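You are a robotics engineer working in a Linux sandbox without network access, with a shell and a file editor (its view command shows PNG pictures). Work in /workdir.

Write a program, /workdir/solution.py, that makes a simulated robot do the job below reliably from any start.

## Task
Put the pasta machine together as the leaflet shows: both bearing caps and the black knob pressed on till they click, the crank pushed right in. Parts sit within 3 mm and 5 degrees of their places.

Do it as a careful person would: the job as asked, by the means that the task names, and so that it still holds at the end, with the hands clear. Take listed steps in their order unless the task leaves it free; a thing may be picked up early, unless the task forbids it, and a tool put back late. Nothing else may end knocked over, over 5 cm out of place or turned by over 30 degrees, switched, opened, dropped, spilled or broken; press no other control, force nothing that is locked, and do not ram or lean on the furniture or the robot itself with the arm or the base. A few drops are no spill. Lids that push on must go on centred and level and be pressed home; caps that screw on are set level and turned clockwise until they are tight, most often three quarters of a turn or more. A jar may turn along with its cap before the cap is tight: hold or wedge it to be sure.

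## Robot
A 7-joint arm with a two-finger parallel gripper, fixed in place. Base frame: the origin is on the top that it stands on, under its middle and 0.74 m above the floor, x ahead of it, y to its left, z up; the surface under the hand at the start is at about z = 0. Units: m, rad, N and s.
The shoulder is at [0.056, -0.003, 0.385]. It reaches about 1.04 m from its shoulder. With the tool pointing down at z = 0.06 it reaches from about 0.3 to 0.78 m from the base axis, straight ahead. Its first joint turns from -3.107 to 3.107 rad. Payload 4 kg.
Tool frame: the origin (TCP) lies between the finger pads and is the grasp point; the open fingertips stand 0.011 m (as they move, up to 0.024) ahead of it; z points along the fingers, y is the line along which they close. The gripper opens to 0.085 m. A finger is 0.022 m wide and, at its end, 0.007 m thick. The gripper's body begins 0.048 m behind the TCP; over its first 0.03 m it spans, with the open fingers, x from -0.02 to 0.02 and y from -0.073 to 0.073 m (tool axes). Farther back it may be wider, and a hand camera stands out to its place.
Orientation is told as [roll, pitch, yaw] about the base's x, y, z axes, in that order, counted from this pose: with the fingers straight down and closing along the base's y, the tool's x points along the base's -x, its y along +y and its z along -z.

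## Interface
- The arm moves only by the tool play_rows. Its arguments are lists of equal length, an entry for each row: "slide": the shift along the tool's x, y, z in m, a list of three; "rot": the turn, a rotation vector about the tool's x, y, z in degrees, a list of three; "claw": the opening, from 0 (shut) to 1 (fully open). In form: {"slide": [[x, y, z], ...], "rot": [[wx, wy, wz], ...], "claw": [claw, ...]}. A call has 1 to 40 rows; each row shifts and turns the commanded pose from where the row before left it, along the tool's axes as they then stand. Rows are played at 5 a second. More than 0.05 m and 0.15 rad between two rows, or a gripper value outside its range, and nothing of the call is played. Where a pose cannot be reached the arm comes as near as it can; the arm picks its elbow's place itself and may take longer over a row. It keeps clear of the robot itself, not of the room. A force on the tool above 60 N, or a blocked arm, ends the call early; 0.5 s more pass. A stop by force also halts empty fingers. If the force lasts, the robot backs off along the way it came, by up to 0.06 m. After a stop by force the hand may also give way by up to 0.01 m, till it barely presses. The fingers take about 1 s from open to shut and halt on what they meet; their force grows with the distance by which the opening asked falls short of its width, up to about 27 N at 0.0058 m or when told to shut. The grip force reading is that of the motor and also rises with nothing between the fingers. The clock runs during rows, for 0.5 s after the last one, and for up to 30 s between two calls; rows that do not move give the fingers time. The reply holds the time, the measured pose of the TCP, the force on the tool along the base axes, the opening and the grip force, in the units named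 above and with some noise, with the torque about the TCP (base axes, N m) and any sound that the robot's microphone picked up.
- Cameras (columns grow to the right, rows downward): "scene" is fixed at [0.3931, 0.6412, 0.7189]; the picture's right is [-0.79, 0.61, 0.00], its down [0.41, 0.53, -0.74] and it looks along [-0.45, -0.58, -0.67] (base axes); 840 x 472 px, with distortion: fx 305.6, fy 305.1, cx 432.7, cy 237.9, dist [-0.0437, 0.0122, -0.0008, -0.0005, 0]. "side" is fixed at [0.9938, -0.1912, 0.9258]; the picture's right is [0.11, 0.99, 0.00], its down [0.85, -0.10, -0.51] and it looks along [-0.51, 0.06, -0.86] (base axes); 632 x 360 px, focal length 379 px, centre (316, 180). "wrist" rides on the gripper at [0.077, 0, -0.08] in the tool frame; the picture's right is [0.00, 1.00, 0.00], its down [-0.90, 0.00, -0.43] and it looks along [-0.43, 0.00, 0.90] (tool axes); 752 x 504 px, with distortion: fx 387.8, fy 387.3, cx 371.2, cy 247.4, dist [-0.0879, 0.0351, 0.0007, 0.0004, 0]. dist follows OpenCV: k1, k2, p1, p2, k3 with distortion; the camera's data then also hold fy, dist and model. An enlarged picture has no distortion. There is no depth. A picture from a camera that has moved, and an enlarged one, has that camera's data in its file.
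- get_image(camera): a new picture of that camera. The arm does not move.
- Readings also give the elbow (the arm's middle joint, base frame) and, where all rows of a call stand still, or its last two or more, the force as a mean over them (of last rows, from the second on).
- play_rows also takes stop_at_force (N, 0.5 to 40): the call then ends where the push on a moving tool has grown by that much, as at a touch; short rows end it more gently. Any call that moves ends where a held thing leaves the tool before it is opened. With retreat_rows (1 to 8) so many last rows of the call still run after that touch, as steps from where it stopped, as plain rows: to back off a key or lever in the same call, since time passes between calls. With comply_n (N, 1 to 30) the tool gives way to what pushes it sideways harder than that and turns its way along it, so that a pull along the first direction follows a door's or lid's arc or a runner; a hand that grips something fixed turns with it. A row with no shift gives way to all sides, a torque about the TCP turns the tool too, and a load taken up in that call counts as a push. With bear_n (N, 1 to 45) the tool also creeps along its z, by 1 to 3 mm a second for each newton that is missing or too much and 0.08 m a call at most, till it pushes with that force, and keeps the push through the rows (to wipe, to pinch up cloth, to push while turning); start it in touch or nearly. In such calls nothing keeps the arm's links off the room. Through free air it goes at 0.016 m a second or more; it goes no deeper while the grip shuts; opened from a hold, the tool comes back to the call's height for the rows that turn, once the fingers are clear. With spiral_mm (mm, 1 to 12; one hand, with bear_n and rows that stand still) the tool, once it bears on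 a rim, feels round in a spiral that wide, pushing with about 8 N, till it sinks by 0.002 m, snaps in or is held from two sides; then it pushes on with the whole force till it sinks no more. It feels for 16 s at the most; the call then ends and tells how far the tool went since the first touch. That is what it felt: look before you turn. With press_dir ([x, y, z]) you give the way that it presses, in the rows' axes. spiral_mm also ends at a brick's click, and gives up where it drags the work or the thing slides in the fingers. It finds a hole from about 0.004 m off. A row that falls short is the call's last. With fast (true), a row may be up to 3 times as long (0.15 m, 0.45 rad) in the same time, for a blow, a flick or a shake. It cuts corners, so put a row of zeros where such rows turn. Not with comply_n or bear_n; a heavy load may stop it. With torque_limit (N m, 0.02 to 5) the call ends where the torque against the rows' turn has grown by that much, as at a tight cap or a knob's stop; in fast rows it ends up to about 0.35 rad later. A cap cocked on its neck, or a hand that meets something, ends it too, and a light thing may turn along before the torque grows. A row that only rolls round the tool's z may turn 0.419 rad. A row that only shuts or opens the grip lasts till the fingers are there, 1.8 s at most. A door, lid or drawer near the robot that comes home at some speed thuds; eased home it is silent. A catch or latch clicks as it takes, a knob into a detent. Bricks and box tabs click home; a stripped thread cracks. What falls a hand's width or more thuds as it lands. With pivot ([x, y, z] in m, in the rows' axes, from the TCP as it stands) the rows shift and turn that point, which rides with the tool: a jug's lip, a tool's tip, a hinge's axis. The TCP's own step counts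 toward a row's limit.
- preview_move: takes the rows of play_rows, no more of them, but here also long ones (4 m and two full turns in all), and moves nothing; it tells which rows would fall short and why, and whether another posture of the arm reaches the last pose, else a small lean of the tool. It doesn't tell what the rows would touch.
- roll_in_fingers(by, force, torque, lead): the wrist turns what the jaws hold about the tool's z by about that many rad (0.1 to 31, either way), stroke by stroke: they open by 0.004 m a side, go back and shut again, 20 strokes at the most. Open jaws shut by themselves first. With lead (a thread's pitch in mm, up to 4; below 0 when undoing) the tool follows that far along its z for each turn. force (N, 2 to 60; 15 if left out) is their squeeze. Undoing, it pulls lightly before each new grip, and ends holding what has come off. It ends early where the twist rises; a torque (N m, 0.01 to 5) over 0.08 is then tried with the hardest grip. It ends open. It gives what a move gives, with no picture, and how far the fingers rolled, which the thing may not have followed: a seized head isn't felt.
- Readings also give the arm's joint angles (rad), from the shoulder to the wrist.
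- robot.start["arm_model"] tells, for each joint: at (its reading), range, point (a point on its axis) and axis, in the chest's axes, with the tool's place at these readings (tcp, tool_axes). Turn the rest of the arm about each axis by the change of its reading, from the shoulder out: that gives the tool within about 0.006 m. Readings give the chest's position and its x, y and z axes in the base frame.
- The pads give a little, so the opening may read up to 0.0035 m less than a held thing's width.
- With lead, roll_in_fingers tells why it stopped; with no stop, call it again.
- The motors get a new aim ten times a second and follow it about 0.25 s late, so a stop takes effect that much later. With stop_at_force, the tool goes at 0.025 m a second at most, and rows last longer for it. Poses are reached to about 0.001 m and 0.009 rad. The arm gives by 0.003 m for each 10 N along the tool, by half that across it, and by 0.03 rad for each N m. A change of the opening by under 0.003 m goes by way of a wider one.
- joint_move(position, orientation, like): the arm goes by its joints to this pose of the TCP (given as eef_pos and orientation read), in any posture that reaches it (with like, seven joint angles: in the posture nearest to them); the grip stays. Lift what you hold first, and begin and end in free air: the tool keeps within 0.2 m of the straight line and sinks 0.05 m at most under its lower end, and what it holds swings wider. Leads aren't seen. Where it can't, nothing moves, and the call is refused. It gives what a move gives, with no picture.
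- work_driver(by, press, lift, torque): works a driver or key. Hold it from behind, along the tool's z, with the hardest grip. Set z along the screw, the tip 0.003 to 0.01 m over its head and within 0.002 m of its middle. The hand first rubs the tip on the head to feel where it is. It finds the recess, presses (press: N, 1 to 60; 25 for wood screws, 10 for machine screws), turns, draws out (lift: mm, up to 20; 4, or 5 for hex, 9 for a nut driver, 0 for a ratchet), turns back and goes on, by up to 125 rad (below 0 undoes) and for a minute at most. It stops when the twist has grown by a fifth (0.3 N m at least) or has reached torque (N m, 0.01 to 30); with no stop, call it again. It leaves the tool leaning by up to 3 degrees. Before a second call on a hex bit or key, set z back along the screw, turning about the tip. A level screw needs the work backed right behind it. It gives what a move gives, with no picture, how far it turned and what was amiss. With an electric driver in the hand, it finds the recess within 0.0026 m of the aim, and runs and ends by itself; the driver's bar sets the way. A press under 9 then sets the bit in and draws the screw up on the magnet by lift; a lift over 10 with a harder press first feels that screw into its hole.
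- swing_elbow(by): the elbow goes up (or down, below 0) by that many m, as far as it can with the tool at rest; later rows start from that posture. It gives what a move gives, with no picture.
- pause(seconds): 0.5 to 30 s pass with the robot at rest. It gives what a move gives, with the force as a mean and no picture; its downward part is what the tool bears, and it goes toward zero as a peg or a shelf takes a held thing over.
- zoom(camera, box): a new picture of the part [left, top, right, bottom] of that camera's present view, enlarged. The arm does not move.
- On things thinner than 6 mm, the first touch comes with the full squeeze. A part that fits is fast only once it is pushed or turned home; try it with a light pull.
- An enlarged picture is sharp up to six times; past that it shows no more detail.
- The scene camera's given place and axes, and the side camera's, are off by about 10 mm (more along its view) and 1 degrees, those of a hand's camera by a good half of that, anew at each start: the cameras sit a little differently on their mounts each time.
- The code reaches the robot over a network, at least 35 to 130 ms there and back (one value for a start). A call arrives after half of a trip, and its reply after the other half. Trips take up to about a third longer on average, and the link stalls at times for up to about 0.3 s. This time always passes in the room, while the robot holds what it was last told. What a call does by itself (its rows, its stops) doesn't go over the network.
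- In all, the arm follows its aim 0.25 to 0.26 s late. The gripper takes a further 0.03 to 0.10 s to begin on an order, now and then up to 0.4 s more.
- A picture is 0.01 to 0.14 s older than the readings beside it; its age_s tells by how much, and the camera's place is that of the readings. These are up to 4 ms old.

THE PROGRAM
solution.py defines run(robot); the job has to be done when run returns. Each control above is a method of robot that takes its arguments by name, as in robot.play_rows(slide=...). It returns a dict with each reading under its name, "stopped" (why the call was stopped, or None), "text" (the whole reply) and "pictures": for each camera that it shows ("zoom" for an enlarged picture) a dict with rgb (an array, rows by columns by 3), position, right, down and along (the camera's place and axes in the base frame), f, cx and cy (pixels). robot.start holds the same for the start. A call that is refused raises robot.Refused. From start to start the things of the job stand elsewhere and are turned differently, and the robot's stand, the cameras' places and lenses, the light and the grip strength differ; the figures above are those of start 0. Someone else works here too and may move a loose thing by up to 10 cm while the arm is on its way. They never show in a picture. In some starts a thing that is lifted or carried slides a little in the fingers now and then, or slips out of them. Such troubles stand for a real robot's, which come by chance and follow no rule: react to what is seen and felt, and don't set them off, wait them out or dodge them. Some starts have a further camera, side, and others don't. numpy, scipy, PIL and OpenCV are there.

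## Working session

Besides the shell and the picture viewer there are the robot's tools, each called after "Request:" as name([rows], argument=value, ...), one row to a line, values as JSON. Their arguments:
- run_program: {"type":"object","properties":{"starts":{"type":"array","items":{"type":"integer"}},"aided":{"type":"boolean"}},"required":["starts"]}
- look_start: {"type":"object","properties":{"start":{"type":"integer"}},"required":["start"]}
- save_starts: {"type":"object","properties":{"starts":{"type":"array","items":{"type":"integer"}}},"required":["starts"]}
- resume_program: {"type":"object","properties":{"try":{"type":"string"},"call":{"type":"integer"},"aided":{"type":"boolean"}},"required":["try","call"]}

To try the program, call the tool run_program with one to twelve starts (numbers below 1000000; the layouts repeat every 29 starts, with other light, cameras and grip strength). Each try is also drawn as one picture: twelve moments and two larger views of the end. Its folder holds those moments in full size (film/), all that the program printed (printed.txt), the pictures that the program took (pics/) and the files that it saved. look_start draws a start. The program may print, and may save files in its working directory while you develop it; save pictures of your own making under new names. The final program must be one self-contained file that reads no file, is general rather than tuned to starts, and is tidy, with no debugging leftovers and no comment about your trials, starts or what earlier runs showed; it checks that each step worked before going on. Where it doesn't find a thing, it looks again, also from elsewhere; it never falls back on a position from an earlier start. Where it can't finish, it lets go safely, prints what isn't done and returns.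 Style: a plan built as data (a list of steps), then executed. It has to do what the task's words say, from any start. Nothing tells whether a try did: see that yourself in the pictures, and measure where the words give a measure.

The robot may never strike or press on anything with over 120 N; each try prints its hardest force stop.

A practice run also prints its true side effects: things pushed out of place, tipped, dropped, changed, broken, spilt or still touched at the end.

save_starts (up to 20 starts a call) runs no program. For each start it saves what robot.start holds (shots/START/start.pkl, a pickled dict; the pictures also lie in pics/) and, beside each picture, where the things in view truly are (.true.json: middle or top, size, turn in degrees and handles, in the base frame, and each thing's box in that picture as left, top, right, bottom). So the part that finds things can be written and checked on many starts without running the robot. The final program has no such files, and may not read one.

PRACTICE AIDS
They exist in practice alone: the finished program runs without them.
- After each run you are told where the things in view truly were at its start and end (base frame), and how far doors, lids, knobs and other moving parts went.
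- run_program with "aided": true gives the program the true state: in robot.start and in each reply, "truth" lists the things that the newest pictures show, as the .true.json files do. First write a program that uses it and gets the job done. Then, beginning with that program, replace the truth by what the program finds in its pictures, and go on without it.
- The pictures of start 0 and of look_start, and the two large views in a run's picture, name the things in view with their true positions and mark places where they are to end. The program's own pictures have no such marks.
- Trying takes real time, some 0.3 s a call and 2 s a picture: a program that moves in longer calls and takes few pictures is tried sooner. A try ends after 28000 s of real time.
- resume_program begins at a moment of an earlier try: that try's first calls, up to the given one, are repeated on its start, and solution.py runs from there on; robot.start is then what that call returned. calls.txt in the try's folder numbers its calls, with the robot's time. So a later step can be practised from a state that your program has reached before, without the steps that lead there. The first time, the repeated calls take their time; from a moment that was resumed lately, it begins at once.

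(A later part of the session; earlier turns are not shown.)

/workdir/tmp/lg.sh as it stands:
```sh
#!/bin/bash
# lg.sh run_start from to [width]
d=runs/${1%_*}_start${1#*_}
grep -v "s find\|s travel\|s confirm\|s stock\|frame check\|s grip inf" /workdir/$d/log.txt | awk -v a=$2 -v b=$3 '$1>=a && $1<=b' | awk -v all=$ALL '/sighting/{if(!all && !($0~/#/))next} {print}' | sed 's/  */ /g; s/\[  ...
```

Request:
run_program(starts=[702,703,704,705,706,707], aided=true)

```text
start 702: the program ran to its end; ended at 1302 s after 395 calls; force stops 0; side effects: none; picture: runs/045_start702/film.png
truly, at the start (base frame, m): crumb tray middle [0.211, 0.336, 0.01], turned -170.0 degrees; scraper middle [0.693, 0.378, 0.012], turned 179.0 degrees; steel roller middle [0.687, 0.227, 0.02], turned 98.0 degrees; scraper middle [0.687, 0.311, 0.012], turned 169.0 degrees; steel roller middle [0.696, 0.168, 0.02], turned 98.0 degrees; hopper middle [0.622, 0.039, 0.023], turned 177.0 degrees; hopper lid middle [0.122, 0.251, 0.017], turned -180.0 degrees; noodle attachment middle [0.192, 0.157, 0.026], turned 167.0 degrees; crank middle [0.286, -0.025, 0.009], turned -148.0 degrees; bearing cap middle [0.47, 0.345, 0.021], turned -118.0 degrees; bearing cap middle [0.352, 0.318, 0.021], turned -76.0 degrees; gap knob middle [0.54, 0.356, 0.01], turned -4.0 degrees; pasta machine frame middle [0.444, 0.2, 0.058], turned -180.0 degrees; leaflet middle [0.642, -0.132, 0.133], turned 173.0 degrees; roller rest middle [0.692, 0.198, 0.007], turned -172.0 degrees
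truly, at the end (base frame, m): crumb tray middle [0.211, 0.336, 0.01], turned -170.0 degrees; scraper middle [0.693, 0.378, 0.012], turned 179.0 degrees; steel roller middle [0.687, 0.227, 0.02], turned 98.0 degrees; scraper middle [0.687, 0.311, 0.012], turned 169.0 degrees; steel roller middle [0.696, 0.168, 0.02], turned 98.0 degrees; hopper middle [0.622, 0.039, 0.023], turned 177.0 degrees; hopper lid middle [0.122, 0.251, 0.017], turned -180.0 degrees; noodle attachment middle [0.255, 0.073, 0.026], turned -127.0 degrees; crank middle [0.286, -0.025, 0.009], turned -148.0 degrees; bearing cap middle [0.47, 0.345, 0.021], turned -118.0 degrees; bearing cap middle [0.352, 0.318, 0.021], turned -76.0 degrees; gap knob middle [0.54, 0.356, 0.01], turned -4.0 degrees; pasta machine frame middle [0.444, 0.2, 0.058], turned 180.0 degrees; leaflet middle [0.642, -0.132, 0.133], turned 173.0 degrees
CASE noodle attachment 90
44   hunt noodle attachment views 12 err 0 tilt 90 true 90 at [191.  16.  24.]
 righting 79
  let go [-0.  1. -0.] 90 90 90
  hunt noodle attachment views 12 err 0 tilt 90 true 90 at [181.  17.  24.]
  let go [-0.    0.5   0.87] 26 22 0
  hunt noodle attachment views 6 err 0 tilt 0 true 0 at [225. 321.  25.]
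 RIGHTED after 2
CASE noodle attachment -90
  let go [ 0.   -0.87  0.5 ] 64 68 90
  hunt noodle attachment views 12 err 1 tilt 89 true 90 at [227.  85.  24.]
 righting 243
  let go [-0.   -0.5   0.86] 30 30 0
  hunt noodle attachment views 12 err 1 tilt 0 true 0 at [180. 106.  26.]
 RIGHTED after 1
CASE noodle attachment 90
302   hunt noodle attachment views 12 err 1 tilt 0 true 0 at [180. 106.  25.]
333   hunt noodle attachment views 12 err 1 tilt 0 true 0 at [180. 106.  26.]
364  righting 364
  hunt noodle attachment views 12 err 1 tilt 0 true 0 at [180. 106.  25.]
 RIGHTED after 0

start 703: the program ran to its end; ended at 1092 s after 400 calls; force stops 0; side effects: none; picture: runs/045_start703/film.png
truly, at the start (base frame, m): crumb tray middle [0.415, 0.103, 0.01], turned 135.0 degrees; scraper middle [0.751, -0.246, 0.012], turned 133.0 degrees; steel roller middle [0.666, -0.322, 0.02], turned 51.0 degrees; scraper middle [0.716, -0.274, 0.012], turned 138.0 degrees; steel roller middle [0.629, -0.368, 0.02], turned 51.0 degrees; hopper middle [0.586, -0.484, 0.023], turned 146.0 degrees; hopper lid middle [0.325, 0.03, 0.017], turned 129.0 degrees; noodle attachment middle [0.192, 0.022, 0.026], turned 131.0 degrees; crank middle [0.158, -0.211, 0.009], turned 167.0 degrees; bearing cap middle [0.587, -0.059, 0.021], turned -149.0 degrees; bearing cap middle [0.497, -0.025, 0.021], turned -126.0 degrees; gap knob middle [0.675, -0.142, 0.01], turned -52.0 degrees
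truly, at the end (base frame, m): crumb tray middle [0.415, 0.103, 0.01], turned 135.0 degrees; scraper middle [0.751, -0.246, 0.012], turned 133.0 degrees; steel roller middle [0.666, -0.322, 0.02], turned 51.0 degrees; scraper middle [0.716, -0.274, 0.012], turned 138.0 degrees; steel roller middle [0.629, -0.368, 0.02], turned 51.0 degrees; hopper middle [0.586, -0.484, 0.023], turned 146.0 degrees; hopper lid middle [0.325, 0.03, 0.017], turned 129.0 degrees; noodle attachment middle [0.215, -0.076, 0.026], turned -44.0 degrees; crank middle [0.158, -0.211, 0.009], turned 167.0 degrees; bearing cap middle [0.587, -0.059, 0.021], turned -149.0 degrees; bearing cap middle [0.497, -0.025, 0.021], turned -126.0 degrees; gap knob middle [0.675, -0.142, 0.01], turned -52.0 degrees; pasta machine frame middle [0.455, -0.172, 0.058], turned 135.0 degrees; leaflet middle [0.362, -0.516, 0.133], turned 132.0 degrees
CASE noodle attachment -90
  let go [ 0.   -0.84  0.54] 62 65 90
  hunt noodle attachment views 12 err 0 tilt 90 true 90 at [369. -89.  24.]
 righting 89
  let go [ 0.   -0.5   0.87] 28 24 0
  hunt noodle attachment views 12 err 1 tilt 0 true 0 at [374. -82.  26.]
 RIGHTED after 1
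CASE noodle attachment 90
  let go [-0.    0.87  0.5 ] 64 67 90
  hunt noodle attachment views 12 err 1 tilt 90 true 90 at [361. -84.  24.]
 righting 210
  let go [0.   0.5  0.86] 28 24 0
  hunt noodle attachment views 12 err 1 tilt 1 true 0 at [231.  84.  25.]
 RIGHTED after 1
CASE noodle attachment -90
  let go [ 0.   -0.87  0.5 ] 64 68 90
  hunt noodle attachment views 12 err 1 tilt 90 true 90 at [235.  50.  24.]
 righting 334
  let go [ 0.   -0.5   0.86] 28 23 0
  hunt noodle attachment views 12 err 1 tilt 1 true 0 at [229.  82.  25.]
 RIGHTED after 1

start 704: the program ran to its end; ended at 1463 s after 516 calls; force stops 0; side effects: none; picture: runs/045_start704/film.png
truly, at the start (base frame, m): crumb tray middle [0.396, 0.097, 0.01], turned 127.0 degrees; scraper middle [0.756, -0.234, 0.012], turned 147.0 degrees; steel roller middle [0.646, -0.326, 0.02], turned 60.0 degrees; scraper middle [0.712, -0.282, 0.012], turned 138.0 degrees; steel roller middle [0.616, -0.378, 0.02], turned 60.0 degrees; hopper middle [0.534, -0.47, 0.023], turned 125.0 degrees; hopper lid middle [0.329, 0.032, 0.017], turned 131.0 degrees; noodle attachment middle [0.231, -0.012, 0.026], turned 138.0 degrees; crank middle [0.194, -0.111, 0.009], turned 130.0 degrees; bearing cap middle [0.54, -0.081, 0.021], turned -116.0 degrees; bearing cap middle [0.513, -0.001, 0.021], turned -142.0 degrees; gap knob middle [0.617, -0.134, 0.01], turned -43.0 degrees
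truly, at the end (base frame, m): crumb tray middle [0.279, -0.071, 0.01], turned -35.0 degrees; scraper middle [0.756, -0.234, 0.012], turned 147.0 degrees; steel roller middle [0.646, -0.326, 0.02], turned 60.0 degrees; scraper middle [0.712, -0.282, 0.012], turned 138.0 degrees; steel roller middle [0.616, -0.378, 0.02], turned 60.0 degrees; hopper middle [0.457, -0.436, 0.023], turned 138.0 degrees; hopper lid middle [0.326, 0.03, 0.017], turned 132.0 degrees; noodle attachment middle [0.417, -0.326, 0.024], turned 142.0 degrees; crank middle [0.192, -0.111, 0.009], turned 126.0 degrees; bearing cap middle [0.54, -0.081, 0.021], turned -116.0 degrees; bearing cap middle [0.513, -0.001, 0.021], turned -142.0 degrees; gap knob middle [0.617, -0.134, 0.01], turned -43.0 degrees; pasta machine frame middle [0.455, -0.172, 0.058], turned 135.0 degrees; leaflet middle [0.26, -0.454, 0.133], turned 131.0 degrees
CASE hopper 180
  let go [-0.   -0.98  0.19] 79 79 79
  hunt hopper views 12 err 0 tilt 79 true 79 at [-247.  140.   22.]
  let go [ 0.    0.41 -0.91] 160 163 180
  hunt hopper views 12 err 0 tilt 180 true 180 at [-329.  141.   23.]
 righting 156
  let go [ 0.  0. -1.] 180 180 180
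  hunt hopper views 12 err 0 tilt 180 true 180 at [-206.  138.   23.]
215   hunt hopper views 12 err 0 tilt 180 true 180 at [-206.  138.   23.]
248   hunt hopper views 12 err 0 tilt 180 true 180 at [-206.  138.   23.]
281  FAILED
CASE noodle attachment 90
302 304 306  righting 306
307   let go [-0.01 -0.    1.  ] 23 27 90
 RIGHTED after 1
CASE crumb tray 90
  let go [-0.4   0.92  0.  ] 90 88 90
  hunt crumb tray views 12 err 0 tilt 11 true 11 at [207.  38.  15.]
  let go [0.54 0.84 0.  ] 12 12 12
  hunt crumb tray views 12 err 1 tilt 12 true 12 at [ 196. -127.   15.]
  let go [-0.45  0.89  0.  ] 90 90 90
 righting 474
  hunt crumb tray views 12 err 1 tilt 1 true 0 at [188.  33.   9.]
 RIGHTED after 0

start 705: the program ran to its end; ended at 1344 s after 500 calls; force stops 0; side effects: none; picture: runs/045_start705/film.png
truly, at the start (base frame, m): crumb tray middle [0.346, 0.157, 0.01], turned 137.0 degrees; scraper middle [0.743, -0.241, 0.012], turned 142.0 degrees; steel roller middle [0.671, -0.344, 0.02], turned 54.0 degrees; scraper middle [0.709, -0.283, 0.012], turned 134.0 degrees; steel roller middle [0.635, -0.393, 0.02], turned 54.0 degrees; hopper middle [0.488, -0.418, 0.023], turned 121.0 degrees; hopper lid middle [0.327, 0.044, 0.017], turned 139.0 degrees; noodle attachment middle [0.235, -0.014, 0.026], turned 145.0 degrees; crank middle [0.138, -0.163, 0.009], turned 129.0 degrees; bearing cap middle [0.578, -0.088, 0.021], turned -132.0 degrees; bearing cap middle [0.505, 0.027, 0.021], turned -120.0 degrees; gap knob middle [0.655, -0.147, 0.01], turned -53.0 degrees; pasta machine frame middle [0.455, -0.172, 0.058], turned 135.0 degrees; roller rest middle [0.653, -0.368, 0.007], turned 144.0 degrees
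truly, at the end (base frame, m): crumb tray middle [0.346, 0.157, 0.01], turned 137.0 degrees; scraper middle [0.743, -0.241, 0.012], turned 142.0 degrees; steel roller middle [0.671, -0.344, 0.02], turned 54.0 degrees; scraper middle [0.709, -0.283, 0.012], turned 134.0 degrees; steel roller middle [0.635, -0.393, 0.02], turned 54.0 degrees; hopper middle [0.488, -0.418, 0.023], turned 121.0 degrees; hopper lid middle [0.35, 0.024, 0.017], turned 140.0 degrees; noodle attachment middle [0.246, -0.258, 0.026], turned 77.0 degrees; crank middle [0.138, -0.163, 0.009], turned 129.0 degrees; bearing cap middle [0.578, -0.088, 0.021], turned -132.0 degrees; bearing cap middle [0.505, 0.027, 0.021], turned -120.0 degrees; gap knob middle [0.655, -0.147, 0.01], turned -53.0 degrees; pasta machine frame middle [0.455, -0.172, 0.058], turned 135.0 degrees
CASE noodle attachment 180
  let go [-0.    0.89  0.46] 67 71 90
  hunt noodle attachment views 11 err 1 tilt 90 true 90 at [ 76. 247.  24.]
  let go [ 0.   -0.31 -0.95] 166 170 180
  hunt noodle attachment views 12 err 1 tilt 180 true 180 at [ 78. 270.  26.]
 righting 149
  let go [ 0.   -0.01 -1.  ] 180 180 180
  hunt noodle attachment views 12 err 1 tilt 180 true 180 at [ 38. 215.  25.]
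  let go [ 0.8 -0.   0.6] 48 46 25
  hunt noodle attachment views 12 err 1 tilt 0 true 0 at [ 78. 189.  25.]
 RIGHTED after 2
CASE hopper lid 130
  let go [ 0.   -0.01  1.  ] 0 0 0
  hunt hopper lid views 12 err 1 tilt 0 true 0 at [206. -88.  16.]
  let go [-0. -0.  1.] 0 0 0
  hunt hopper lid views 12 err 1 tilt 0 true 0 at [206. -88.  16.]
  let go [ 0.    0.88 -0.47] 130 130 130
 righting 411
  hunt hopper lid views 12 err 1 tilt 131 true 130 at [206. -84.  18.]
  let go [ 0.02 -0.5   0.87] 26 22 0
  hunt hopper lid views 12 err 1 tilt 0 true 0 at [204. -85.  16.]
 RIGHTED after 1

start 706: the program ran to its end; ended at 1588 s after 604 calls; force stops 0; side effects: none; picture: runs/045_start706/film.png
truly, at the start (base frame, m): crumb tray middle [0.368, 0.147, 0.01], turned 136.0 degrees; scraper middle [0.749, -0.226, 0.012], turned 127.0 degrees; steel roller middle [0.695, -0.34, 0.02], turned 46.0 degrees; scraper middle [0.727, -0.286, 0.012], turned 137.0 degrees; steel roller middle [0.653, -0.383, 0.02], turned 46.0 degrees; hopper middle [0.562, -0.485, 0.023], turned 140.0 degrees; hopper lid middle [0.322, 0.042, 0.017], turned 138.0 degrees; noodle attachment middle [0.237, -0.024, 0.026], turned 130.0 degrees; crank middle [0.144, -0.241, 0.009], turned 171.0 degrees; bearing cap middle [0.584, -0.084, 0.021], turned -168.0 degrees; bearing cap middle [0.491, 0.01, 0.021], turned -116.0 degrees; gap knob middle [0.625, -0.167, 0.01], turned -43.0 degrees
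truly, at the end (base frame, m): crumb tray middle [0.354, 0.149, 0.01], turned 136.0 degrees; scraper middle [0.749, -0.226, 0.012], turned 127.0 degrees; steel roller middle [0.695, -0.34, 0.02], turned 46.0 degrees; scraper middle [0.355, -0.298, 0.008], turned -59.0 degrees; steel roller middle [0.653, -0.383, 0.02], turned 46.0 degrees; hopper middle [0.562, -0.485, 0.023], turned 140.0 degrees; hopper lid middle [0.322, 0.042, 0.017], turned 138.0 degrees; noodle attachment middle [0.21, -0.153, 0.026], turned 16.0 degrees; crank middle [0.144, -0.241, 0.009], turned 171.0 degrees; bearing cap middle [0.584, -0.084, 0.021], turned -168.0 degrees; bearing cap middle [0.491, 0.01, 0.021], turned -116.0 degrees; gap knob middle [0.625, -0.167, 0.01], turned -43.0 degrees; pasta machine frame middle [0.455, -0.172, 0.058], turned 135.0 degrees; leaflet middle [0.381, -0.55, 0.133], turned 131.0 degrees
CASE crumb tray 180
  let go [-0.89 -0.   -0.46] 129 131 180
  hunt crumb tray views 10 err 1 tilt 0 true 180 at [-132.   91.    9.]
111   hunt crumb tray views 12 err 1 tilt 0 true 180 at [-130.   92.    9.]
  let go [-0.89  0.   -0.46] 0 0 0
 righting 184
  hunt crumb tray views 12 err 1 tilt 1 true 0 at [ 290. -176.    9.]
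 RIGHTED after 0
CASE noodle attachment -90
  let go [ 0.   -0.87  0.5 ] 64 68 90
  hunt noodle attachment views 12 err 0 tilt 90 true 90 at [228.  72.  24.]
 righting 279
  let go [-0.    0.5   0.87] 28 23 0
  hunt noodle attachment views 11 err 1 tilt 0 true 0 at [179. 140.  26.]
 RIGHTED after 1
CASE scraper 90
  let go [-0.  1. -0.] 90 90 90
  hunt scraper views 12 err 1 tilt 90 true 90 at [-26. 138.   8.]
 righting 400
  let go [-0.  1. -0.] 90 90 90
  hunt scraper views 12 err 1 tilt 90 true 90 at [-26. 138.   8.]
  let go [-0.    1.    0.01] 90 90 90
  hunt scraper views 12 err 1 tilt 90 true 90 at [-26. 138.   8.]
  let go [ 0. -1.  0.] 90 90 90
  hunt scraper views 12 err 1 tilt 90 true 90 at [-26. 139.   8.]
  let go [-0.    1.    0.01] 90 90 90
 FAILED

start 707: the program ran to its end; ended at 1545 s after 571 calls; force stops 0; side effects: none; picture: runs/045_start707/film.png
truly, at the start (base frame, m): crumb tray middle [0.371, 0.119, 0.01], turned 128.0 degrees; scraper middle [0.744, -0.236, 0.012], turned 123.0 degrees; steel roller middle [0.65, -0.334, 0.02], turned 61.0 degrees; scraper middle [0.704, -0.286, 0.012], turned 140.0 degrees; steel roller middle [0.621, -0.387, 0.02], turned 61.0 degrees; hopper middle [0.481, -0.474, 0.023], turned 133.0 degrees; hopper lid middle [0.287, 0.071, 0.017], turned 139.0 degrees; noodle attachment middle [0.194, 0.032, 0.026], turned 125.0 degrees; crank middle [0.132, -0.201, 0.009], turned 159.0 degrees; bearing cap middle [0.583, -0.098, 0.021], turned -115.0 degrees; bearing cap middle [0.465, -0.021, 0.021], turned -139.0 degrees; gap knob middle [0.625, -0.151, 0.01], turned -16.0 degrees; pasta machine frame middle [0.455, -0.172, 0.058], turned 135.0 degrees; roller rest middle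 [0.636, -0.36, 0.007], turned 151.0 degrees; leaflet middle [0.288, -0.508, 0.133], turned 132.0 degrees
truly, at the end (base frame, m): crumb tray middle [0.371, 0.119, 0.01], turned 128.0 degrees; scraper middle [0.744, -0.236, 0.012], turned 123.0 degrees; steel roller middle [0.65, -0.334, 0.02], turned 61.0 degrees; scraper middle [0.704, -0.286, 0.012], turned 140.0 degrees; steel roller middle [0.621, -0.387, 0.02], turned 61.0 degrees; hopper middle [0.481, -0.474, 0.023], turned 133.0 degrees; hopper lid middle [0.287, 0.071, 0.017], turned 139.0 degrees; noodle attachment middle [0.228, -0.1, 0.026], turned -44.0 degrees; crank middle [0.132, -0.201, 0.009], turned 159.0 degrees; bearing cap middle [0.583, -0.098, 0.021], turned -115.0 degrees; bearing cap middle [0.465, -0.021, 0.021], turned -139.0 degrees; gap knob middle [0.536, -0.041, 0.01], turned 119.0 degrees; pasta machine frame middle [0.455, -0.172, 0.058], turned 135.0 degrees; roller rest middle [0.636, -0.36, 0.007], turned 151.0 degrees
CASE noodle attachment 90
  let go [-0.01 -0.    1.  ] 0 0 0
  hunt noodle attachment views 12 err 1 tilt 0 true 0 at [115. 126.  25.]
  let go [0.   0.89 0.46] 67 70 90
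  hunt noodle attachment views 11 err 0 tilt 90 true 90 at [202.  62.  24.]
 righting 148
  let go [ 0.   -0.5   0.87] 27 23 0
  hunt noodle attachment views 12 err 1 tilt 1 true 0 at [203.  91.  25.]
 RIGHTED after 1
CASE noodle attachment 90
  let go [0.   0.87 0.5 ] 65 69 90
  hunt noodle attachment views 12 err 0 tilt 90 true 90 at [206.  28.  24.]
 righting 266
  let go [-0.   -0.5   0.87] 26 23 0
  hunt noodle attachment views 12 err 0 tilt 0 true 0 at [203.  90.  26.]
 RIGHTED after 1
CASE gap knob 90
  let go [ 0.87 -0.5  -0.  ] 89 89 89
  hunt gap knob views 12 err 1 tilt 89 true 89 at [  25. -171.   15.]
 righting 386
  let go [ 1.   -0.    0.02] 90 90 90
  hunt gap knob views 12 err 1 tilt 90 true 90 at [  26. -170.   16.]
  let go [1.   0.01 0.01] 89 89 89
  hunt gap knob views 12 err 1 tilt 89 true 89 at [  27. -170.   15.]
  let go [-0. -0.  1.] 0 0 0
  hunt gap knob views 12 err 1 tilt 2 true 0 at [  28. -170.   10.]
 RIGHTED after 3
```

```bash
cd /workdir; ALL=1 tmp/lg.sh 045_706 50 150 200 | grep -v " look \| held \|closed\| open " | head -40; echo; tmp/lg.sh 045_706 395 604 330 | grep "righting\|aside\|TROUBLE"
```

```text
 57 136s aside False <[495.83 -344.3 74.08] [-180. 63. -14.53]> <[495.04 -344.78 75.74] [-179.93 62.8 -14.56]> stopped in row 5: TOUCH
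 75 175s sighting crumb tray<[465.02 -337.17 -1.05] [-0.51 -0.36 -13.]> 216.76 0.66 -1.70 #5 #6
 75 175s sighting crumb tray<[465.05 -337.2 -1.1] [-0.63 -0.31 -13.]> 216.40 0.66 -1.75
 75 175s sighting crumb tray<[465.01 -337.16 -1.05] [-0.47 -0.4 -13.01]> 215.04 0.66 -1.74
 75 175s sighting crumb tray<[465.03 -336.64 19.93] [-178.29 0.47 167.05]> 194.48 0.78 -0.56
 93 226s sighting crumb tray<[464.75 -337.26 -0.91] [0.08 0.17 166.93]> 391.42 0.53 -1.15 #7 #8
 93 226s sighting crumb tray<[464.78 -337.26 -0.94] [0.08 0.14 166.94]> 390.04 0.53 -1.14
 93 226s sighting crumb tray<[464.8 -337.25 -0.94] [-0.05 -0.13 -13.07]> 389.16 0.53 -1.13
 93 226s sighting crumb tray<[464.8 -337.25 -0.94] [-0.05 -0.14 -13.07]> 387.76 0.53 -1.13
 93 226s righting crumb tray<[464.75 -337.26 -0.91] [0.08 0.17 166.93]> 892 21.77 6.37 <[41.97 0. 24.24] [180. -50. 180.]> 56 7.94 <[0. 0. 19.7] [180. 0. 0.]> 0 <[-46.03 0. 70.64] [180. -54. 0.]>
 133 329s sighting crumb tray<[462.75 -337.04 -0.98] [0.44 -0.16 -12.6]> 280.32 0.59 -1.37 #12 #13
 133 329s sighting crumb tray<[462.69 -336.69 19.79] [178.73 -0.4 -12.64]> 260.06 0.70 -0.76
 133 329s sighting crumb tray<[462.68 -336.69 19.79] [178.76 -0.41 -12.65]> 259.26 0.69 -0.75
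 133 329s sighting crumb tray<[462.67 -336.72 19.81] [178.86 -0.38 -12.64]> 257.26 0.69 -0.67

 401 1116s righting scraper<[358.57 -284.72 7.7] [90.18 0.02 -14.37]> 1372 9.52 1.34 <[3.47 19.7 8.2] [90. 0. -10.]> 16.40 6.77 <[0. 11.95 8.] [90. 0. 0.]> 8.02 <[0. 11.95 8.] [90. 0. 0.]>
 419 1149s aside False <[364.89 -287.76 8.02] [90. 0. -44.54]> <[365.33 -288. 8.04] [90.06 0.11 -44.37]> stopped in row 5: TOUCH
 456 1239s righting scraper<[365.1 -287.52 8.05] [90.22 -0.02 -44.38]> 928 11.32 3.21 <[55. 20. 8.2] [90. 0. 0.]> 16.40 8.96 <[0. 11.95 8.] [90. 0. 0.]> 8.02 <[0. 11.95 8.] [90. 0. 0.]>
 474 1294s aside False <[364.89 -287.76 8.02] [90. 0. -44.54]> <[364.99 -287.71 7.56] [89.97 -0.38 -44.44]> 
 511 1378s righting scraper<[364.79 -287.21 8.] [-90.1 -0.11 135.65]> 936 11.38 3.27 <[51.53 -19.7 8.2] [90. 0. 170.]> 16.40 7.19 <[0. 11.95 8.] [-90. 0. 180.]> 8.02 <[0. 11.95 8.] [-90. 0. 180.]>
 530 1427s aside False <[364.89 -287.76 8.02] [-90. -0. 135.46]> <[364.12 -287.96 7.49] [-90.2 -0.31 135.31]> 
 567 1513s righting scraper<[364.05 -288.17 8.18] [90.18 -0.06 -44.85]> 924 12.07 3.59 <[-83.7 19.92 40.5] [-180. -60. -90.]> 14.20 6.58 <[0. 11.95 8.] [90. 0. 0.]> 8.02 <[0. 11.95 8.] [90. 0. 0.]>
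 591 1581s aside False <[366.79 -290.18 8.06] [89.63 0.04 -59.34]> <[366.71 -290.59 7.42] [89.96 -0.04 -59.16]> 
```

```bash
cd /workdir; tmp/lg.sh 045_704 150 330 330 | grep -v " look \| held \|closed\| open " | head -50; echo; tmp/lg.sh 045_707 380 600 330 | grep "righting\|aside\|TROUBLE"; echo; tmp/lg.sh 045_702 0 400 330 | grep "righting\|aside\|TROUBLE"
```

```text
 156 400s sighting hopper<[567.98 -512.11 45.92] [-179.84 0. -132.6]> 1600.28 0.96 -0.06 #15 #16
 157 422s righting hopper<[567.98 -512.11 45.92] [-179.84 0. -132.6]> 864 18.68 0.17 <[0. 0. 8.09] [0. 0. 0.]> 47 22.37 <[-0.05 0.04 45.98] [-179.84 0. -132.6]> 17.92 <[-0.05 0.04 45.98] [-179.84 0. -132.6]>
 176 487s aside False <[481.98 -424.59 45.94] [-179.98 0.02 -27.86]> <[483.07 -424.44 46.27] [179.88 -0.09 -28.14]> 
 201 532s sighting hopper<[483.26 -423.96 45.89] [-179.93 -0.02 152.13]> 815.22 0.87 -0.06 #21 #22
 215 589s sighting hopper<[483.38 -423.98 45.92] [-179.88 -0.01 152.16]> 1397.86 0.95 -0.06 #23 #24
 215 589s TROUBLE there is no way to hold it 
 234 662s sighting hopper<[483.23 -423.99 46.05] [-179.94 0.05 152.13]> 831.88 0.89 5.06 #25 #26
 248 721s sighting hopper<[483.34 -423.97 45.73] [179.91 -0.02 -27.87]> 1397.42 0.95 -0.23 #27 #28
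 248 721s TROUBLE there is no way to hold it 
 267 794s sighting hopper<[483.33 -423.8 45.75] [179.9 0.03 -27.85]> 807.28 0.86 -0.23 #29 #30
 281 852s sighting hopper<[483.3 -424.01 45.85] [-179.92 -0. 152.13]> 1398.44 0.95 -0.09 #31 #32
 281 852s TROUBLE there is no way to hold it 
 281 852s STEP noodle attachment onto the front pins
 282 885s righting noodle attachment<[232.35 -9.76 0.] [0. 0. 137.98]> 560 15.89 4.05 <[15.13 0. 42.44] [180. 30. 180.]> 48 4.32 <[0. 25.3 24.] [90. 0. 0.]> 0 <[-0. 38.37 20.37] [57. 0. 0.]>
 302 944s TROUBLE the arm fell short 
 304 954s TROUBLE the arm fell short 
 306 962s TROUBLE the arm fell short 
 306 962s grip 3.44 30.00 <[4.25 -0. 52.85] [180. -15. 180.]> [-0.79 0.87 0. 2.05 -0.06 -0.03 0.05] [0.01 0.82 0. 1.88 0.76 0.63 -1.42]
 307 971s TROUBLE the arm fell short 
 307 971s grip 3.44 30.00 <[4.25 -0. 52.85] [180. -15. 180.]> [-0.79 0.87 0. 2.05 -0.06 -0.03 0.05] [0.01 0.82 0. 1.88 0.76 0.63 -1.42]
 314 992s aside True <[396.15 -337.36 0.] [-0. -0. 134.54]> <[396.9 -337.75 24.33] [0.17 0.93 134.38]> stopped in row 4: TOUCH
 318 998s STEP crumb tray between the rails
 319 1000s righting crumb tray<[397.63 96.18 0.] [0. 0. 126.92]> 952 12.30 3.43 <[-12.31 0. 24.67] [180. 40. 180.]> 56 8.62 <[0. 9.85 27.8] [90. 0. 0.]> 0 <[17.15 9.85 53.61] [90. 24. 0.]>

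 387 1101s righting gap knob<[535.48 -50.92 15.29] [-7.83 -88.78 -97.35]> 10486 6.97 0.14 <[16. -0. 9.8] [-90. 0. 90.]> 19.60 12.02 <[-2.57 -9.46 16.] [-7.83 -88.78 -97.35]> 6.53 <[-2.57 -9.46 16.] [-7.83 -88.78 -97.35]>
 406 1145s aside False <[541.11 -32.21 15.98] [-7.83 -88.79 67.45]> <[541.5 -32.6 15.44] [-9.67 -88.68 69.08]> 
 444 1247s righting gap knob<[541.54 -33.27 16.01] [169.74 -89.87 -110.64]> 15890 8.20 0.07 <[11.75 0. 7.93] [-0. 80. 180.]> 32 8.19 <[0. 9.8 16.] [90. -90. 0.]> 6.60 <[0. 9.8 16.] [90. -90. 0.]>
 462 1304s aside False <[529.19 -47.55 15.99] [23.25 -89.45 -158.6]> <[529.01 -47.61 15.39] [30.65 -89.33 -165.85]> 
 499 1391s righting gap knob<[528.75 -47.65 15.22] [9.55 -88.59 -145.14]> 16226 9.82 2.76 <[12.81 0. 25.27] [180. -40. 180.]> 32 7.48 <[0. 0. 0.] [0. 0. 0.]> 0 <[0. 0. 0.2] [0. 0. 0.]>
 523 1452s aside True <[536.16 -40.66 0.42] [-0. 0. 165.04]> <[535.82 -40.77 0.14] [-0.01 0.1 164.98]> stopped in row 6: TOUCH

 30 77s righting noodle attachment<[193.03 158.83 0.] [0. 0. 166.65]> 1028 13.53 1.96 <[-4.7 0. 46.91] [180. 20. 180.]> 48 5.23 <[0. 25.3 24.] [90. 0. 0.]> 0 <[-0. 37.3 20.78] [60. 0. 0.]>
 44 113s TROUBLE it slipped out of the fingers stopped in row 9: the held thing left the tool; the commanded pose is now the measured one
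 80 230s righting noodle attachment<[236.43 140.14 24.09] [89.92 0.09 161.54]> 504 23.30 5.36 <[-3.7 39. 22.2] [-90. 0. -170.]> 44.50 4.59 <[-8.01 -24. 24.1] [89.92 0.09 161.54]> 16.69 <[-8.01 -24. 24.1] [89.92 0.09 161.54]>
 98 282s aside False <[277.63 154.49 24.38] [90.28 0.13 -108.82]> <[277.74 154.18 24.53] [90.03 0.18 -108.72]> stopped in row 5: TOUCH
 137 379s righting noodle attachment<[278.12 154.51 24.1] [89.99 -0.03 -108.6]> 320 19.37 2.88 <[0. 28.33 22.2] [90. 0. 0.]> 44.50 9.66 <[0. 0. 0.] [0. 0. 0.]> 0 <[0. -2.62 10.9] [27. 0. 0.]>
 158 459s aside False <[211. -162.27 12.] [30. 0. -0.3]> <[210.58 -162.49 11.95] [29.81 0.09 -0.11]> 
 185 550s righting noodle attachment<[210. -141.32 0.34] [0.05 0.04 -5.15]> 652 13.08 1.96 <[4.7 -0. 46.91] [180. 20. -0.]> 48 29.52 <[0. -25.3 24.] [-90. 0. 0.]> 0 <[-0. -37.3 20.78] [-60. 0. 0.]>
 206 591s aside False <[175.05 98.67 20.79] [-60. 0. -90.3]> <[174.8 98.34 21.11] [-60.19 -0.02 -90.16]> stopped in row 5: TOUCH
 244 721s righting noodle attachment<[183.17 95.52 23.88] [-89.23 -0.01 -92.26]> 300 15.43 3.44 <[-5.16 -26.94 22.2] [90. 0. 150.]> 44.50 21.53 <[0. 0. 0.] [0. 0. 0.]> 0 <[0. 3.22 12.] [-30. 0. 0.]>
 265 770s aside False <[255.96 64.45 12.] [-30. 0. -120.3]> <[255.82 65.78 12.42] [-30.2 0.12 -120.23]> stopped in row 5: TOUCH
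 302 902s TROUBLE there is no way to hold it 
 333 1022s TROUBLE there is no way to hold it 
 364 1161s TROUBLE there is no way to hold it 
```

```bash
cd /workdir; cat src/55_hunt.py; sed -n 60,189p src/30_vision.py
```

```text
# ---------------------------------------------------------------- finding a part that lies anyhow

VIEWPOINTS = directions(200)
FACES_DOWN = Rotation.from_euler('xy', [(0, 0), (0, 0), (90, 0), (-90, 0), (180, 0), (0, 90), (0, -90)], degrees=True)
TURNS_OVER = [*Rotation.create_group('O').as_matrix(), *(turn(X, angle)[:3, :3] for angle in (45, 135, 225, 315))]
ANYHOW = spread(2.5, 2.5, 2.5, 5, 2.5, 2.5)
SLANTS = 8


@functools.cache
def sketches(shape, count=48):
    """For each viewpoint, points on the edges that show from there, and the edges' directions."""
    table = []
    for direction in VIEWPOINTS:
        points, along, contour = shape.visible_edges(shape.middle + 0.3 * direction, MM)
        worth = np.cumsum(np.where(contour, 1, 0.4) * norm(np.cross(along, direction), axis=1))
        picked = np.searchsorted(worth, (np.arange(count) + 0.5) / count * worth[-1])
        table.append([points[picked] - shape.middle, along[picked]])
    return np.float32(table)


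class Clues:
    """What one picture shows of a colour, and of edges, that the known things do not account for."""

    def __init__(self, picture, mask, known):
        self.picture, self.matrix = picture, np.float32(picture.matrix)
        depth, on_thing = picture.depth(known)
        self.depth = np.where(picture.free > 0, depth + 6 * MM, 0)
        widespread = cv2.blur(np.maximum(mask, 0), (141, 141))
        self.colour = cv2.GaussianBlur(np.minimum(mask, np.where(on_thing, 0, 1 - 1.2 * widespread)), (0, 0), 2)

        edges = cv2.Canny(np.uint8(picture.tones), 16, 36, L2gradient=True) * picture.free
        for shape, T in known:
            with contextlib.suppress(Trouble):
                others = [other for other in known if other[1] is not T]
                for pixel in picture.project(outline_in(picture, shape, T, others, 1.5 * MM)[0]):
                    cv2.circle(edges, np.rint(pixel).astype(int), 2, 0, -1)
        rise = cv2.Sobel(picture.tones, -1, 1, 0) + 1j * cv2.Sobel(picture.tones, -1, 0, 1)
        slant = np.angle(-gaussian_filter((rise ** 2).sum(2), 1.5))
        self.edges = np.zeros((SLANTS, *edges.shape), np.float16)
        for k in range(SLANTS):
            alike = (edges > 0) & (np.abs(wrap(slant - 2 * np.pi * k / SLANTS)) < 0.6)
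            nearness = 1 / (1 + (cv2.distanceTransform(np.uint8(~alike), cv2.DIST_L2, 3) / 3.5) ** 2)
            self.edges[k] = nearness - 0.7 * cv2.blur(nearness, (61, 61))

    def locate(self, points):
        """The pixels of projected points, and which of the points are in plain view."""
        pixels = points[..., :2] / np.maximum(points[..., 2:], MM)
        u, v = np.moveaxis(np.clip(pixels + 0.5, 0, np.float32(self.picture.size - 1)).astype(np.int32), -1, 0)
        return u, v, points[..., 2] < self.depth[v, u]

    def colour_at(self, points):
        u, v, seen = self.locate(carry(self.matrix, points))
        return self.colour[v, u] * seen

    def outline(self, shape, turns, middles):
        """How well the edges match the shape at each of these poses."""
        towards = np.einsum('ni,nij->nj', np.float32(self.picture.eye) - middles, turns)
        sketch = sketches(shape)[(towards @ np.float32(VIEWPOINTS).T).argmax(1)]
        points, along = np.moveaxis(sketch @ np.swapaxes(self.matrix[:, :3] @ turns, 1, 2)[:, None], 1, 0)
        u, v, seen = self.locate(points + carry(self.matrix, middles)[:, None])
        slant = np.arctan2(along[..., 1] - np.float32(v) * along[..., 2], along[..., 0] - np.float32(u) * along[..., 2])
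        return np.mean(self.edges[np.rint(slant * (SLANTS / np.pi)).astype(int) % SLANTS, v, u] * seen, 1, np.float32)


class Swarm:
    """Many trial poses of a shape, as turns and places of its middle, which move to where the clues are."""

    def __init__(self, shape, clues, beyond):
        self.shape, self.clues, self.beyond, self.random = shape, clues, beyond, np.random.default_rng()
        self.paint = np.float32(self.random.permutation(shape.paint)[:16] - shape.middle)
        self.hull = np.float32(shape.hull - shape.middle)
        self.turns = self.middles = self.merits = None

    def lowest(self, turns):
        return (turns[:, Z] @ self.hull.T).min(1)

    def colour(self, turns, middles):
        points = self.paint @ np.swapaxes(turns, 1, 2) + middles[:, None]
        return np.mean([clue.colour_at(points).mean(1) for clue in self.clues], 0)

    def merit(self, turns, middles):
        amiss = (np.maximum(0, -middles[:, Z] - self.lowest(turns)) + self.beyond(middles)) / (20 * MM)
        outline = np.mean([clue.outline(self.shape, turns, middles) for clue in self.clues], 0)
        return outline + 0.4 * self.colour(turns, middles) - amiss

    def jolts(self, count, size):
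        return np.float32(Rotation.from_rotvec(self.random.normal(size=(count, 3)) * size).as_matrix())

    def scatter(self, centre, batches=15, count=20_000):
        """Starts from the best of many poses round the centre, most of them about level and where the colour shows."""
        random, kept = self.random, []
        offsets = random.uniform([-0.25, -0.25, 0], [0.25, 0.25, 0.2], (batches * count, 3))
        places = np.float32(centre * [1, 1, 0] + offsets)
        coloured = np.mean([clue.colour_at(places) for clue in self.clues], 0)
        chance = np.exp(5 * coloured - places[:, Z] / 0.1 - self.beyond(places) / 0.01)
        for _ in range(batches):
            turns = (self.jolts(count, random.exponential(0.25, (count, 1))) @ self.jolts(count, 9 * UP)
                     @ random.choice(np.float32(FACES_DOWN.as_matrix()), count))
            middles = random.choice(places, count, p=chance / chance.sum())
            middles -= np.einsum('nij,nj->ni', turns, random.choice(self.paint, count))
            middles[:, Z] = np.maximum(middles[:, Z], -self.lowest(turns))
            likely = np.argsort(-self.colour(turns, middles))[:count // 2]
            likely = likely[np.argsort(-self.merit(turns[likely], middles[likely]))[:300]]
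            kept.append((turns[likely], middles[likely]))
        self.turns, self.middles = map(np.concatenate, zip(*kept))

    def turn_over(self, poses, copies=6):
        """Starts from these poses, each turned over in all ways."""
        self.turns = np.float32([T[:3, :3] @ R for T in poses for R in TURNS_OVER] * copies)
        self.middles = np.float32([carry(T, self.shape.middle) for T in poses for _ in TURNS_OVER] * copies)

    def climb(self, survivors, rounds=90):
        """Jolts each pose again and again and keeps what fits better, while the worst poses drop out."""
        arms = np.maximum(norm(np.ptp(self.hull, axis=0) * (1 - np.eye(3)), axis=1), 0.03)
        merits, turns, middles = self.merit(self.turns, self.middles), self.turns, self.middles
        counts = np.geomspace(len(merits), survivors, rounds).astype(int)
        for count, size in zip(counts, np.geomspace(8 * MM, MM, rounds)):
            order = np.argsort(-merits)[:count]
            merits, turns, middles = merits[order], turns[order], middles[order]
            sizes = self.random.exponential(size, (count, 1))
            strides = sizes * self.random.normal(size=(count, 3)) * np.sqrt(arms.max() / arms)
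            new_turns = turns @ self.jolts(count, 1.2 * sizes / arms)
            new_middles = middles + np.einsum('nij,nj->ni', turns, np.float32(strides))
            new_merits = self.merit(new_turns, new_middles)
            better = new_merits > merits
            merits[better], turns[better], middles[better] = new_merits[better], new_turns[better], new_middles[better]
        self.merits, self.turns, self.middles = merits, turns, middles

    def leaders(self, count, distance):
        """The best poses, no two of which put the shape within this distance of the same place."""
        found, outlines = [], []
        for i in np.argsort(-self.merits):
            T = pose(self.middles[i], Rotation.from_matrix(self.turns[i]).as_matrix()) @ pose(-self.shape.middle)
            points = carry(T, self.shape.hull)
            if all(other.query(points)[0].max() > distance for other in outlines):
                found.append(T)
                outlines.append(cKDTree(carry(T, np.vstack([self.shape.hull, self.shape.skin]))))
                if len(found) == count or self.merits[i] < 0.6 * self.merits.max():
                    break
        return found


@dataclass
class Sighting:
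    pose: np.ndarray
    evidence: float = 0            # what speaks for it: edge points that the pictures show, less those that they lack
    share: float = 0               # that evidence against the most that such a thing in plain view could give


def sight(survey, shape, T):
    """The pose made exact, with what speaks for it."""
    pictures = [picture for picture in survey.pictures if in_view(picture, shape, T, survey.known)]
    if pictures:
        with contextlib.suppress(Trouble):
            for _ in range(2):
                T = refine(pictures, shape, T, survey.known, T @ pose(shape.middle), ANYHOW, wide=False)[0]
            evidence = sum(Match(picture, shape, T, survey.known, 4).evidence for picture in pictures)
            most = sum(Match(picture, shape, T, [], 4).worth.sum() / 2 for picture in pictures)
            return Sighting(T, evidence, evidence / most)
    return Sighting(T)


def in_view(picture, shape, T, others):
    with contextlib.suppress(Trouble):
        return len(outline_in(picture, shape, T, others, 4 * MM)[0]) > 15
    return False


def sightings(survey, shape, centre, hints):
    """The likeliest poses of a thing that lies anyhow round the centre; the best comes first."""
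    clues = [Clues(picture, survey.masks[picture][shape.colour], survey.known) for picture in survey.pictures]
    swarm = Swarm(shape, clues, survey.beyond)
    swarm.scatter(centre)
    swarm.climb(300)
    swarm.turn_over([*hints, *swarm.leaders(4, 20 * MM)])
    swarm.climb(len(swarm.turns) // 3)
    found = [sight(survey, shape, T) for T in (*hints, *swarm.leaders(8, 5 * MM))]
    best = max(found, key=lambda sighting: sighting.evidence).pose @ pose(shape.middle)
    found += [sight(survey, shape, best @ turn(X, angle) @ pose(-shape.middle)) for angle in (90, 180, 270)]
    return sorted(found, key=lambda sighting: -sighting.evidence)
    def depth(self, things):
        """For each pixel, how far ahead of the camera the table or one of the things is; and where it is a thing."""
        u, v = np.meshgrid(*(np.arange(1.5, size, 4) for size in self.size))
        rays = np.c_[u.ravel(), v.ravel(), np.ones(u.size)] @ inv(self.matrix[:, :3]).T
        table = self.eye[Z] / np.maximum(-rays[:, Z], self.eye[Z])
        nearest = np.min([shape.sight(carry(inv(T), self.eye), carry(inv(T), self.eye + rays))
                          for shape, T in things], 0)
        table, nearest = (cv2.resize(np.float32(a).reshape(u.shape), self.size, interpolation=cv2.INTER_NEAREST)
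                          for a in (table, nearest))
        return np.minimum(table, nearest), nearest < table

    def lookup(self, image, pixels, *layer):
        u = np.clip(np.rint(pixels).astype(int), 0, self.size - 1)
        return image[(*layer, u[..., 1], u[..., 0])]

    def edges_across(self, pixels, normals, reach):
        """Clearness and exact offset of the edges met at each half pixel along the normals."""
        steps = np.arange(-reach - 1, reach + 1.01, 0.5)
        profile = 0
        for side in (-2, -1, 0, 1, 2):
            line = pixels + side * normals[:, ::-1] * [-1, 1]
            at = (line[:, None] + steps[:, None] * normals[:, None]).astype(np.float32)
            profile = profile + cv2.remap(self.tones, at, None, cv2.INTER_LINEAR, borderMode=cv2.BORDER_REPLICATE) / 5
        slope = norm(profile[:, 2:] - profile[:, :-2], axis=2)
        before, here, after = slope[:, :-2], slope[:, 1:-1], slope[:, 2:]
        strength = np.where((here >= before) & (here > after), here, 0) ** 2
        beside = 0.25 * (before - after) / np.minimum(before - 2 * here + after, -1e-6)
        return strength / (strength + 6 ** 2), steps[2:-2] + np.clip(beside, -0.25, 0.25)


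def outline_in(picture, shape, T, others, step):
    """The shape's edge points that are in plain view, in base axes."""
    points, along, contour = shape.visible_edges(carry(inv(T), picture.eye), step)
    points, along = carry(T, points), along @ T[:3, :3].T
    seen = picture.lookup(picture.free, picture.project(points)) > 0
    for other, where in others:
        back = inv(where)
        seen[seen] = ~other.hides(carry(back, picture.eye), carry(back, points[seen]))
    if seen.sum() < 10:
        raise Trouble('it is out of sight')
    return points[seen], along[seen], contour[seen]


class Match:
    """The edges that a picture shows within `reach` pixels of where a shape's edges should be."""

    def __init__(self, picture, shape, T, others, reach):
        scale = picture.lens[0, 0] / norm(picture.eye - carry(T, shape.middle))
        self.points, along, contour = outline_in(picture, shape, T, others, 5 / scale)
        self.worth = np.where(contour, 1, 0.4)
        pixels = picture.project(self.points)
        gradient = np.stack([picture.project(self.points + 1e-5 * axis) - pixels for axis in np.eye(3)], 2) / 1e-5
        tangent = np.einsum('nij,nj->ni', gradient, along)
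        normal = tangent[:, ::-1] * [-1, 1] / (norm(tangent, axis=1)[:, None] + 1e-9)
        self.pull = np.einsum('ni,nij->nj', normal, gradient)
        self.clear, self.offsets = picture.edges_across(pixels, normal, reach)
        self.hit = ((self.clear > 0.2) & (np.abs(self.offsets) < max(1.2, 0.5 * MM * scale))).any(1)
        self.support = np.average(self.hit, weights=self.worth)
        self.evidence = self.worth @ (self.hit - np.where(contour, 0.5, 0.3))

    def backing(self, axes):
        """The support by the edges that fix a shift along x, or along y, whichever is less."""
        weights = self.worth[:, None] * (self.pull @ axes[:3, :2]) ** 2
        return (self.hit @ weights / weights.sum(0)).min()

    def rows(self, axes):
        """How far each edge point moves in the picture as the shape shifts along and turns about these axes."""
        return np.c_[self.pull @ axes[:3, :3], np.cross(self.points - axes[:3, 3], self.pull) @ axes[:3, :3]]


def align(matches, rows, doubt, state, trials, blurs):
    """The step that best lays the edge points on edges, reached from each of the trial steps."""
    clear, offsets, worth = map(np.concatenate, zip(*((match.clear, match.offsets, match.worth) for match in matches)))
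    point, middle = np.arange(len(rows)), clear.shape[1] // 2
    for blur in blurs:
        kernel = np.exp(-0.5 * (np.arange(-6 * int(blur + 1), 6 * int(blur + 1) + 1) / (2 * blur)) ** 2)
        mass, moment = (convolve1d(a, kernel, axis=1, mode='constant') for a in (clear, clear * offsets))
        for _ in range(5):
            at = np.clip(np.rint(2 * trials @ rows.T).astype(int) + middle, 0, 2 * middle)
            found = mass[point, at] + 1e-9
            weight = worth * found / (found + 0.3) / (1 + blur) ** 2
            normal = (rows.T * weight[:, None]) @ rows + np.diag(doubt ** -2.0)
            pull = (weight * moment[point, at] / found) @ rows - state / doubt ** 2
            trials = np.linalg.solve(normal, pull[..., None])[..., 0]
    fitness = np.log(found + 0.3) @ worth - 2 * np.sum(((state + trials) / doubt) ** 2, 1)
    return trials[np.argmax(fitness)]


def refine(pictures, shape, T, others, axes, doubt, wide=True):
    """Moves the pose, within `doubt` about the given axes, till the edges match. Gives pose and support."""
    random, change = np.random.default_rng(0), np.eye(4)
    rounds = [(40, 80, 1.0, (4, 2.5, 1.5)), (14, 30, 0.3, (2.5, 1.5, 1))] if wide else []
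    for reach, count, share, blurs in rounds + [(6, 1, 0, (1.5, 1)), (4, 1, 0, (1, 0.7))]:
        matches = [Match(picture, shape, axes @ change @ inv(axes) @ T, others, reach) for picture in pictures]
        trials = random.normal(size=(count, 6)) * doubt * share
        trials[0] = 0
        rows = np.vstack([match.rows(axes) for match in matches])
        change = from_vector(align(matches, rows, doubt, to_vector(change), trials, blurs)) @ change
    return axes @ change @ inv(axes) @ T, np.mean([match.support for match in matches])


def confirm(pictures, shape, T, others, axes, little, much):
    """The pose refined within `little` doubt, unless one within `much` fits better: the farther off, the more so."""
    near, near_support = refine(pictures, shape, T, others, axes, little, wide=False)
    far, far_support = refine(pictures, shape, T, others, axes, much)
    distance, angle = apart(near @ inv(T) @ axes, far @ inv(T) @ axes)
    note('confirm', near_support, to_vector(inv(axes) @ near @ inv(T) @ axes), far_support, to_vector(inv(axes) @ far @ inv(T) @ axes))
    if 1.05 - far_support < 0.9 * np.exp(-(distance + 0.7 * angle) / 16) * (1.05 - near_support):
        return far, far_support
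    return near, near_support


def calibrate(pictures, shape, T, others, mount):
    """Finds the pose of a shape on the table and the hand camera's true mount from several views."""
    poses = [refine([picture], shape, T, others, T, spread(7, 7, 7, 0.7, 0.7, 1.2))[0] for picture in pictures]
    doubt = np.r_[spread(20, 20, 0.1, 0.01, 0.01, 5), spread(5, 5, 8, 0.6, 0.6, 0.6)]
    for _ in range(4):
        matches = [Match(picture, shape, own, others, 5) for picture, own in zip(pictures, poses)]
        rows = np.vstack([np.c_[match.rows(T), -match.rows(picture.pose)] for picture, match in zip(pictures, matches)])
        state = np.r_[T[2, 3] * UP, np.cross(UP, -T[2, :3]), to_vector(mount)]
        if poses[0] is T:
            step = align(matches, rows, doubt, state, np.zeros((1, 12)), (1.5, 1, 0.7))
        else:
            offsets = np.concatenate([match.rows(T) @ to_vector(inv(T) @ own) for match, own in zip(matches, poses)])
            step = np.linalg.solve(rows.T @ rows + np.diag(doubt ** -2.0), rows.T @ offsets - state / doubt ** 2)
        T, mount = T @ from_vector(step[:6]), mount @ from_vector(step[6:])
        poses = [T] * len(pictures)
        for picture in pictures:
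            picture.pose = picture.stated @ mount
    return T, mount, min(match.support for match in matches)
```

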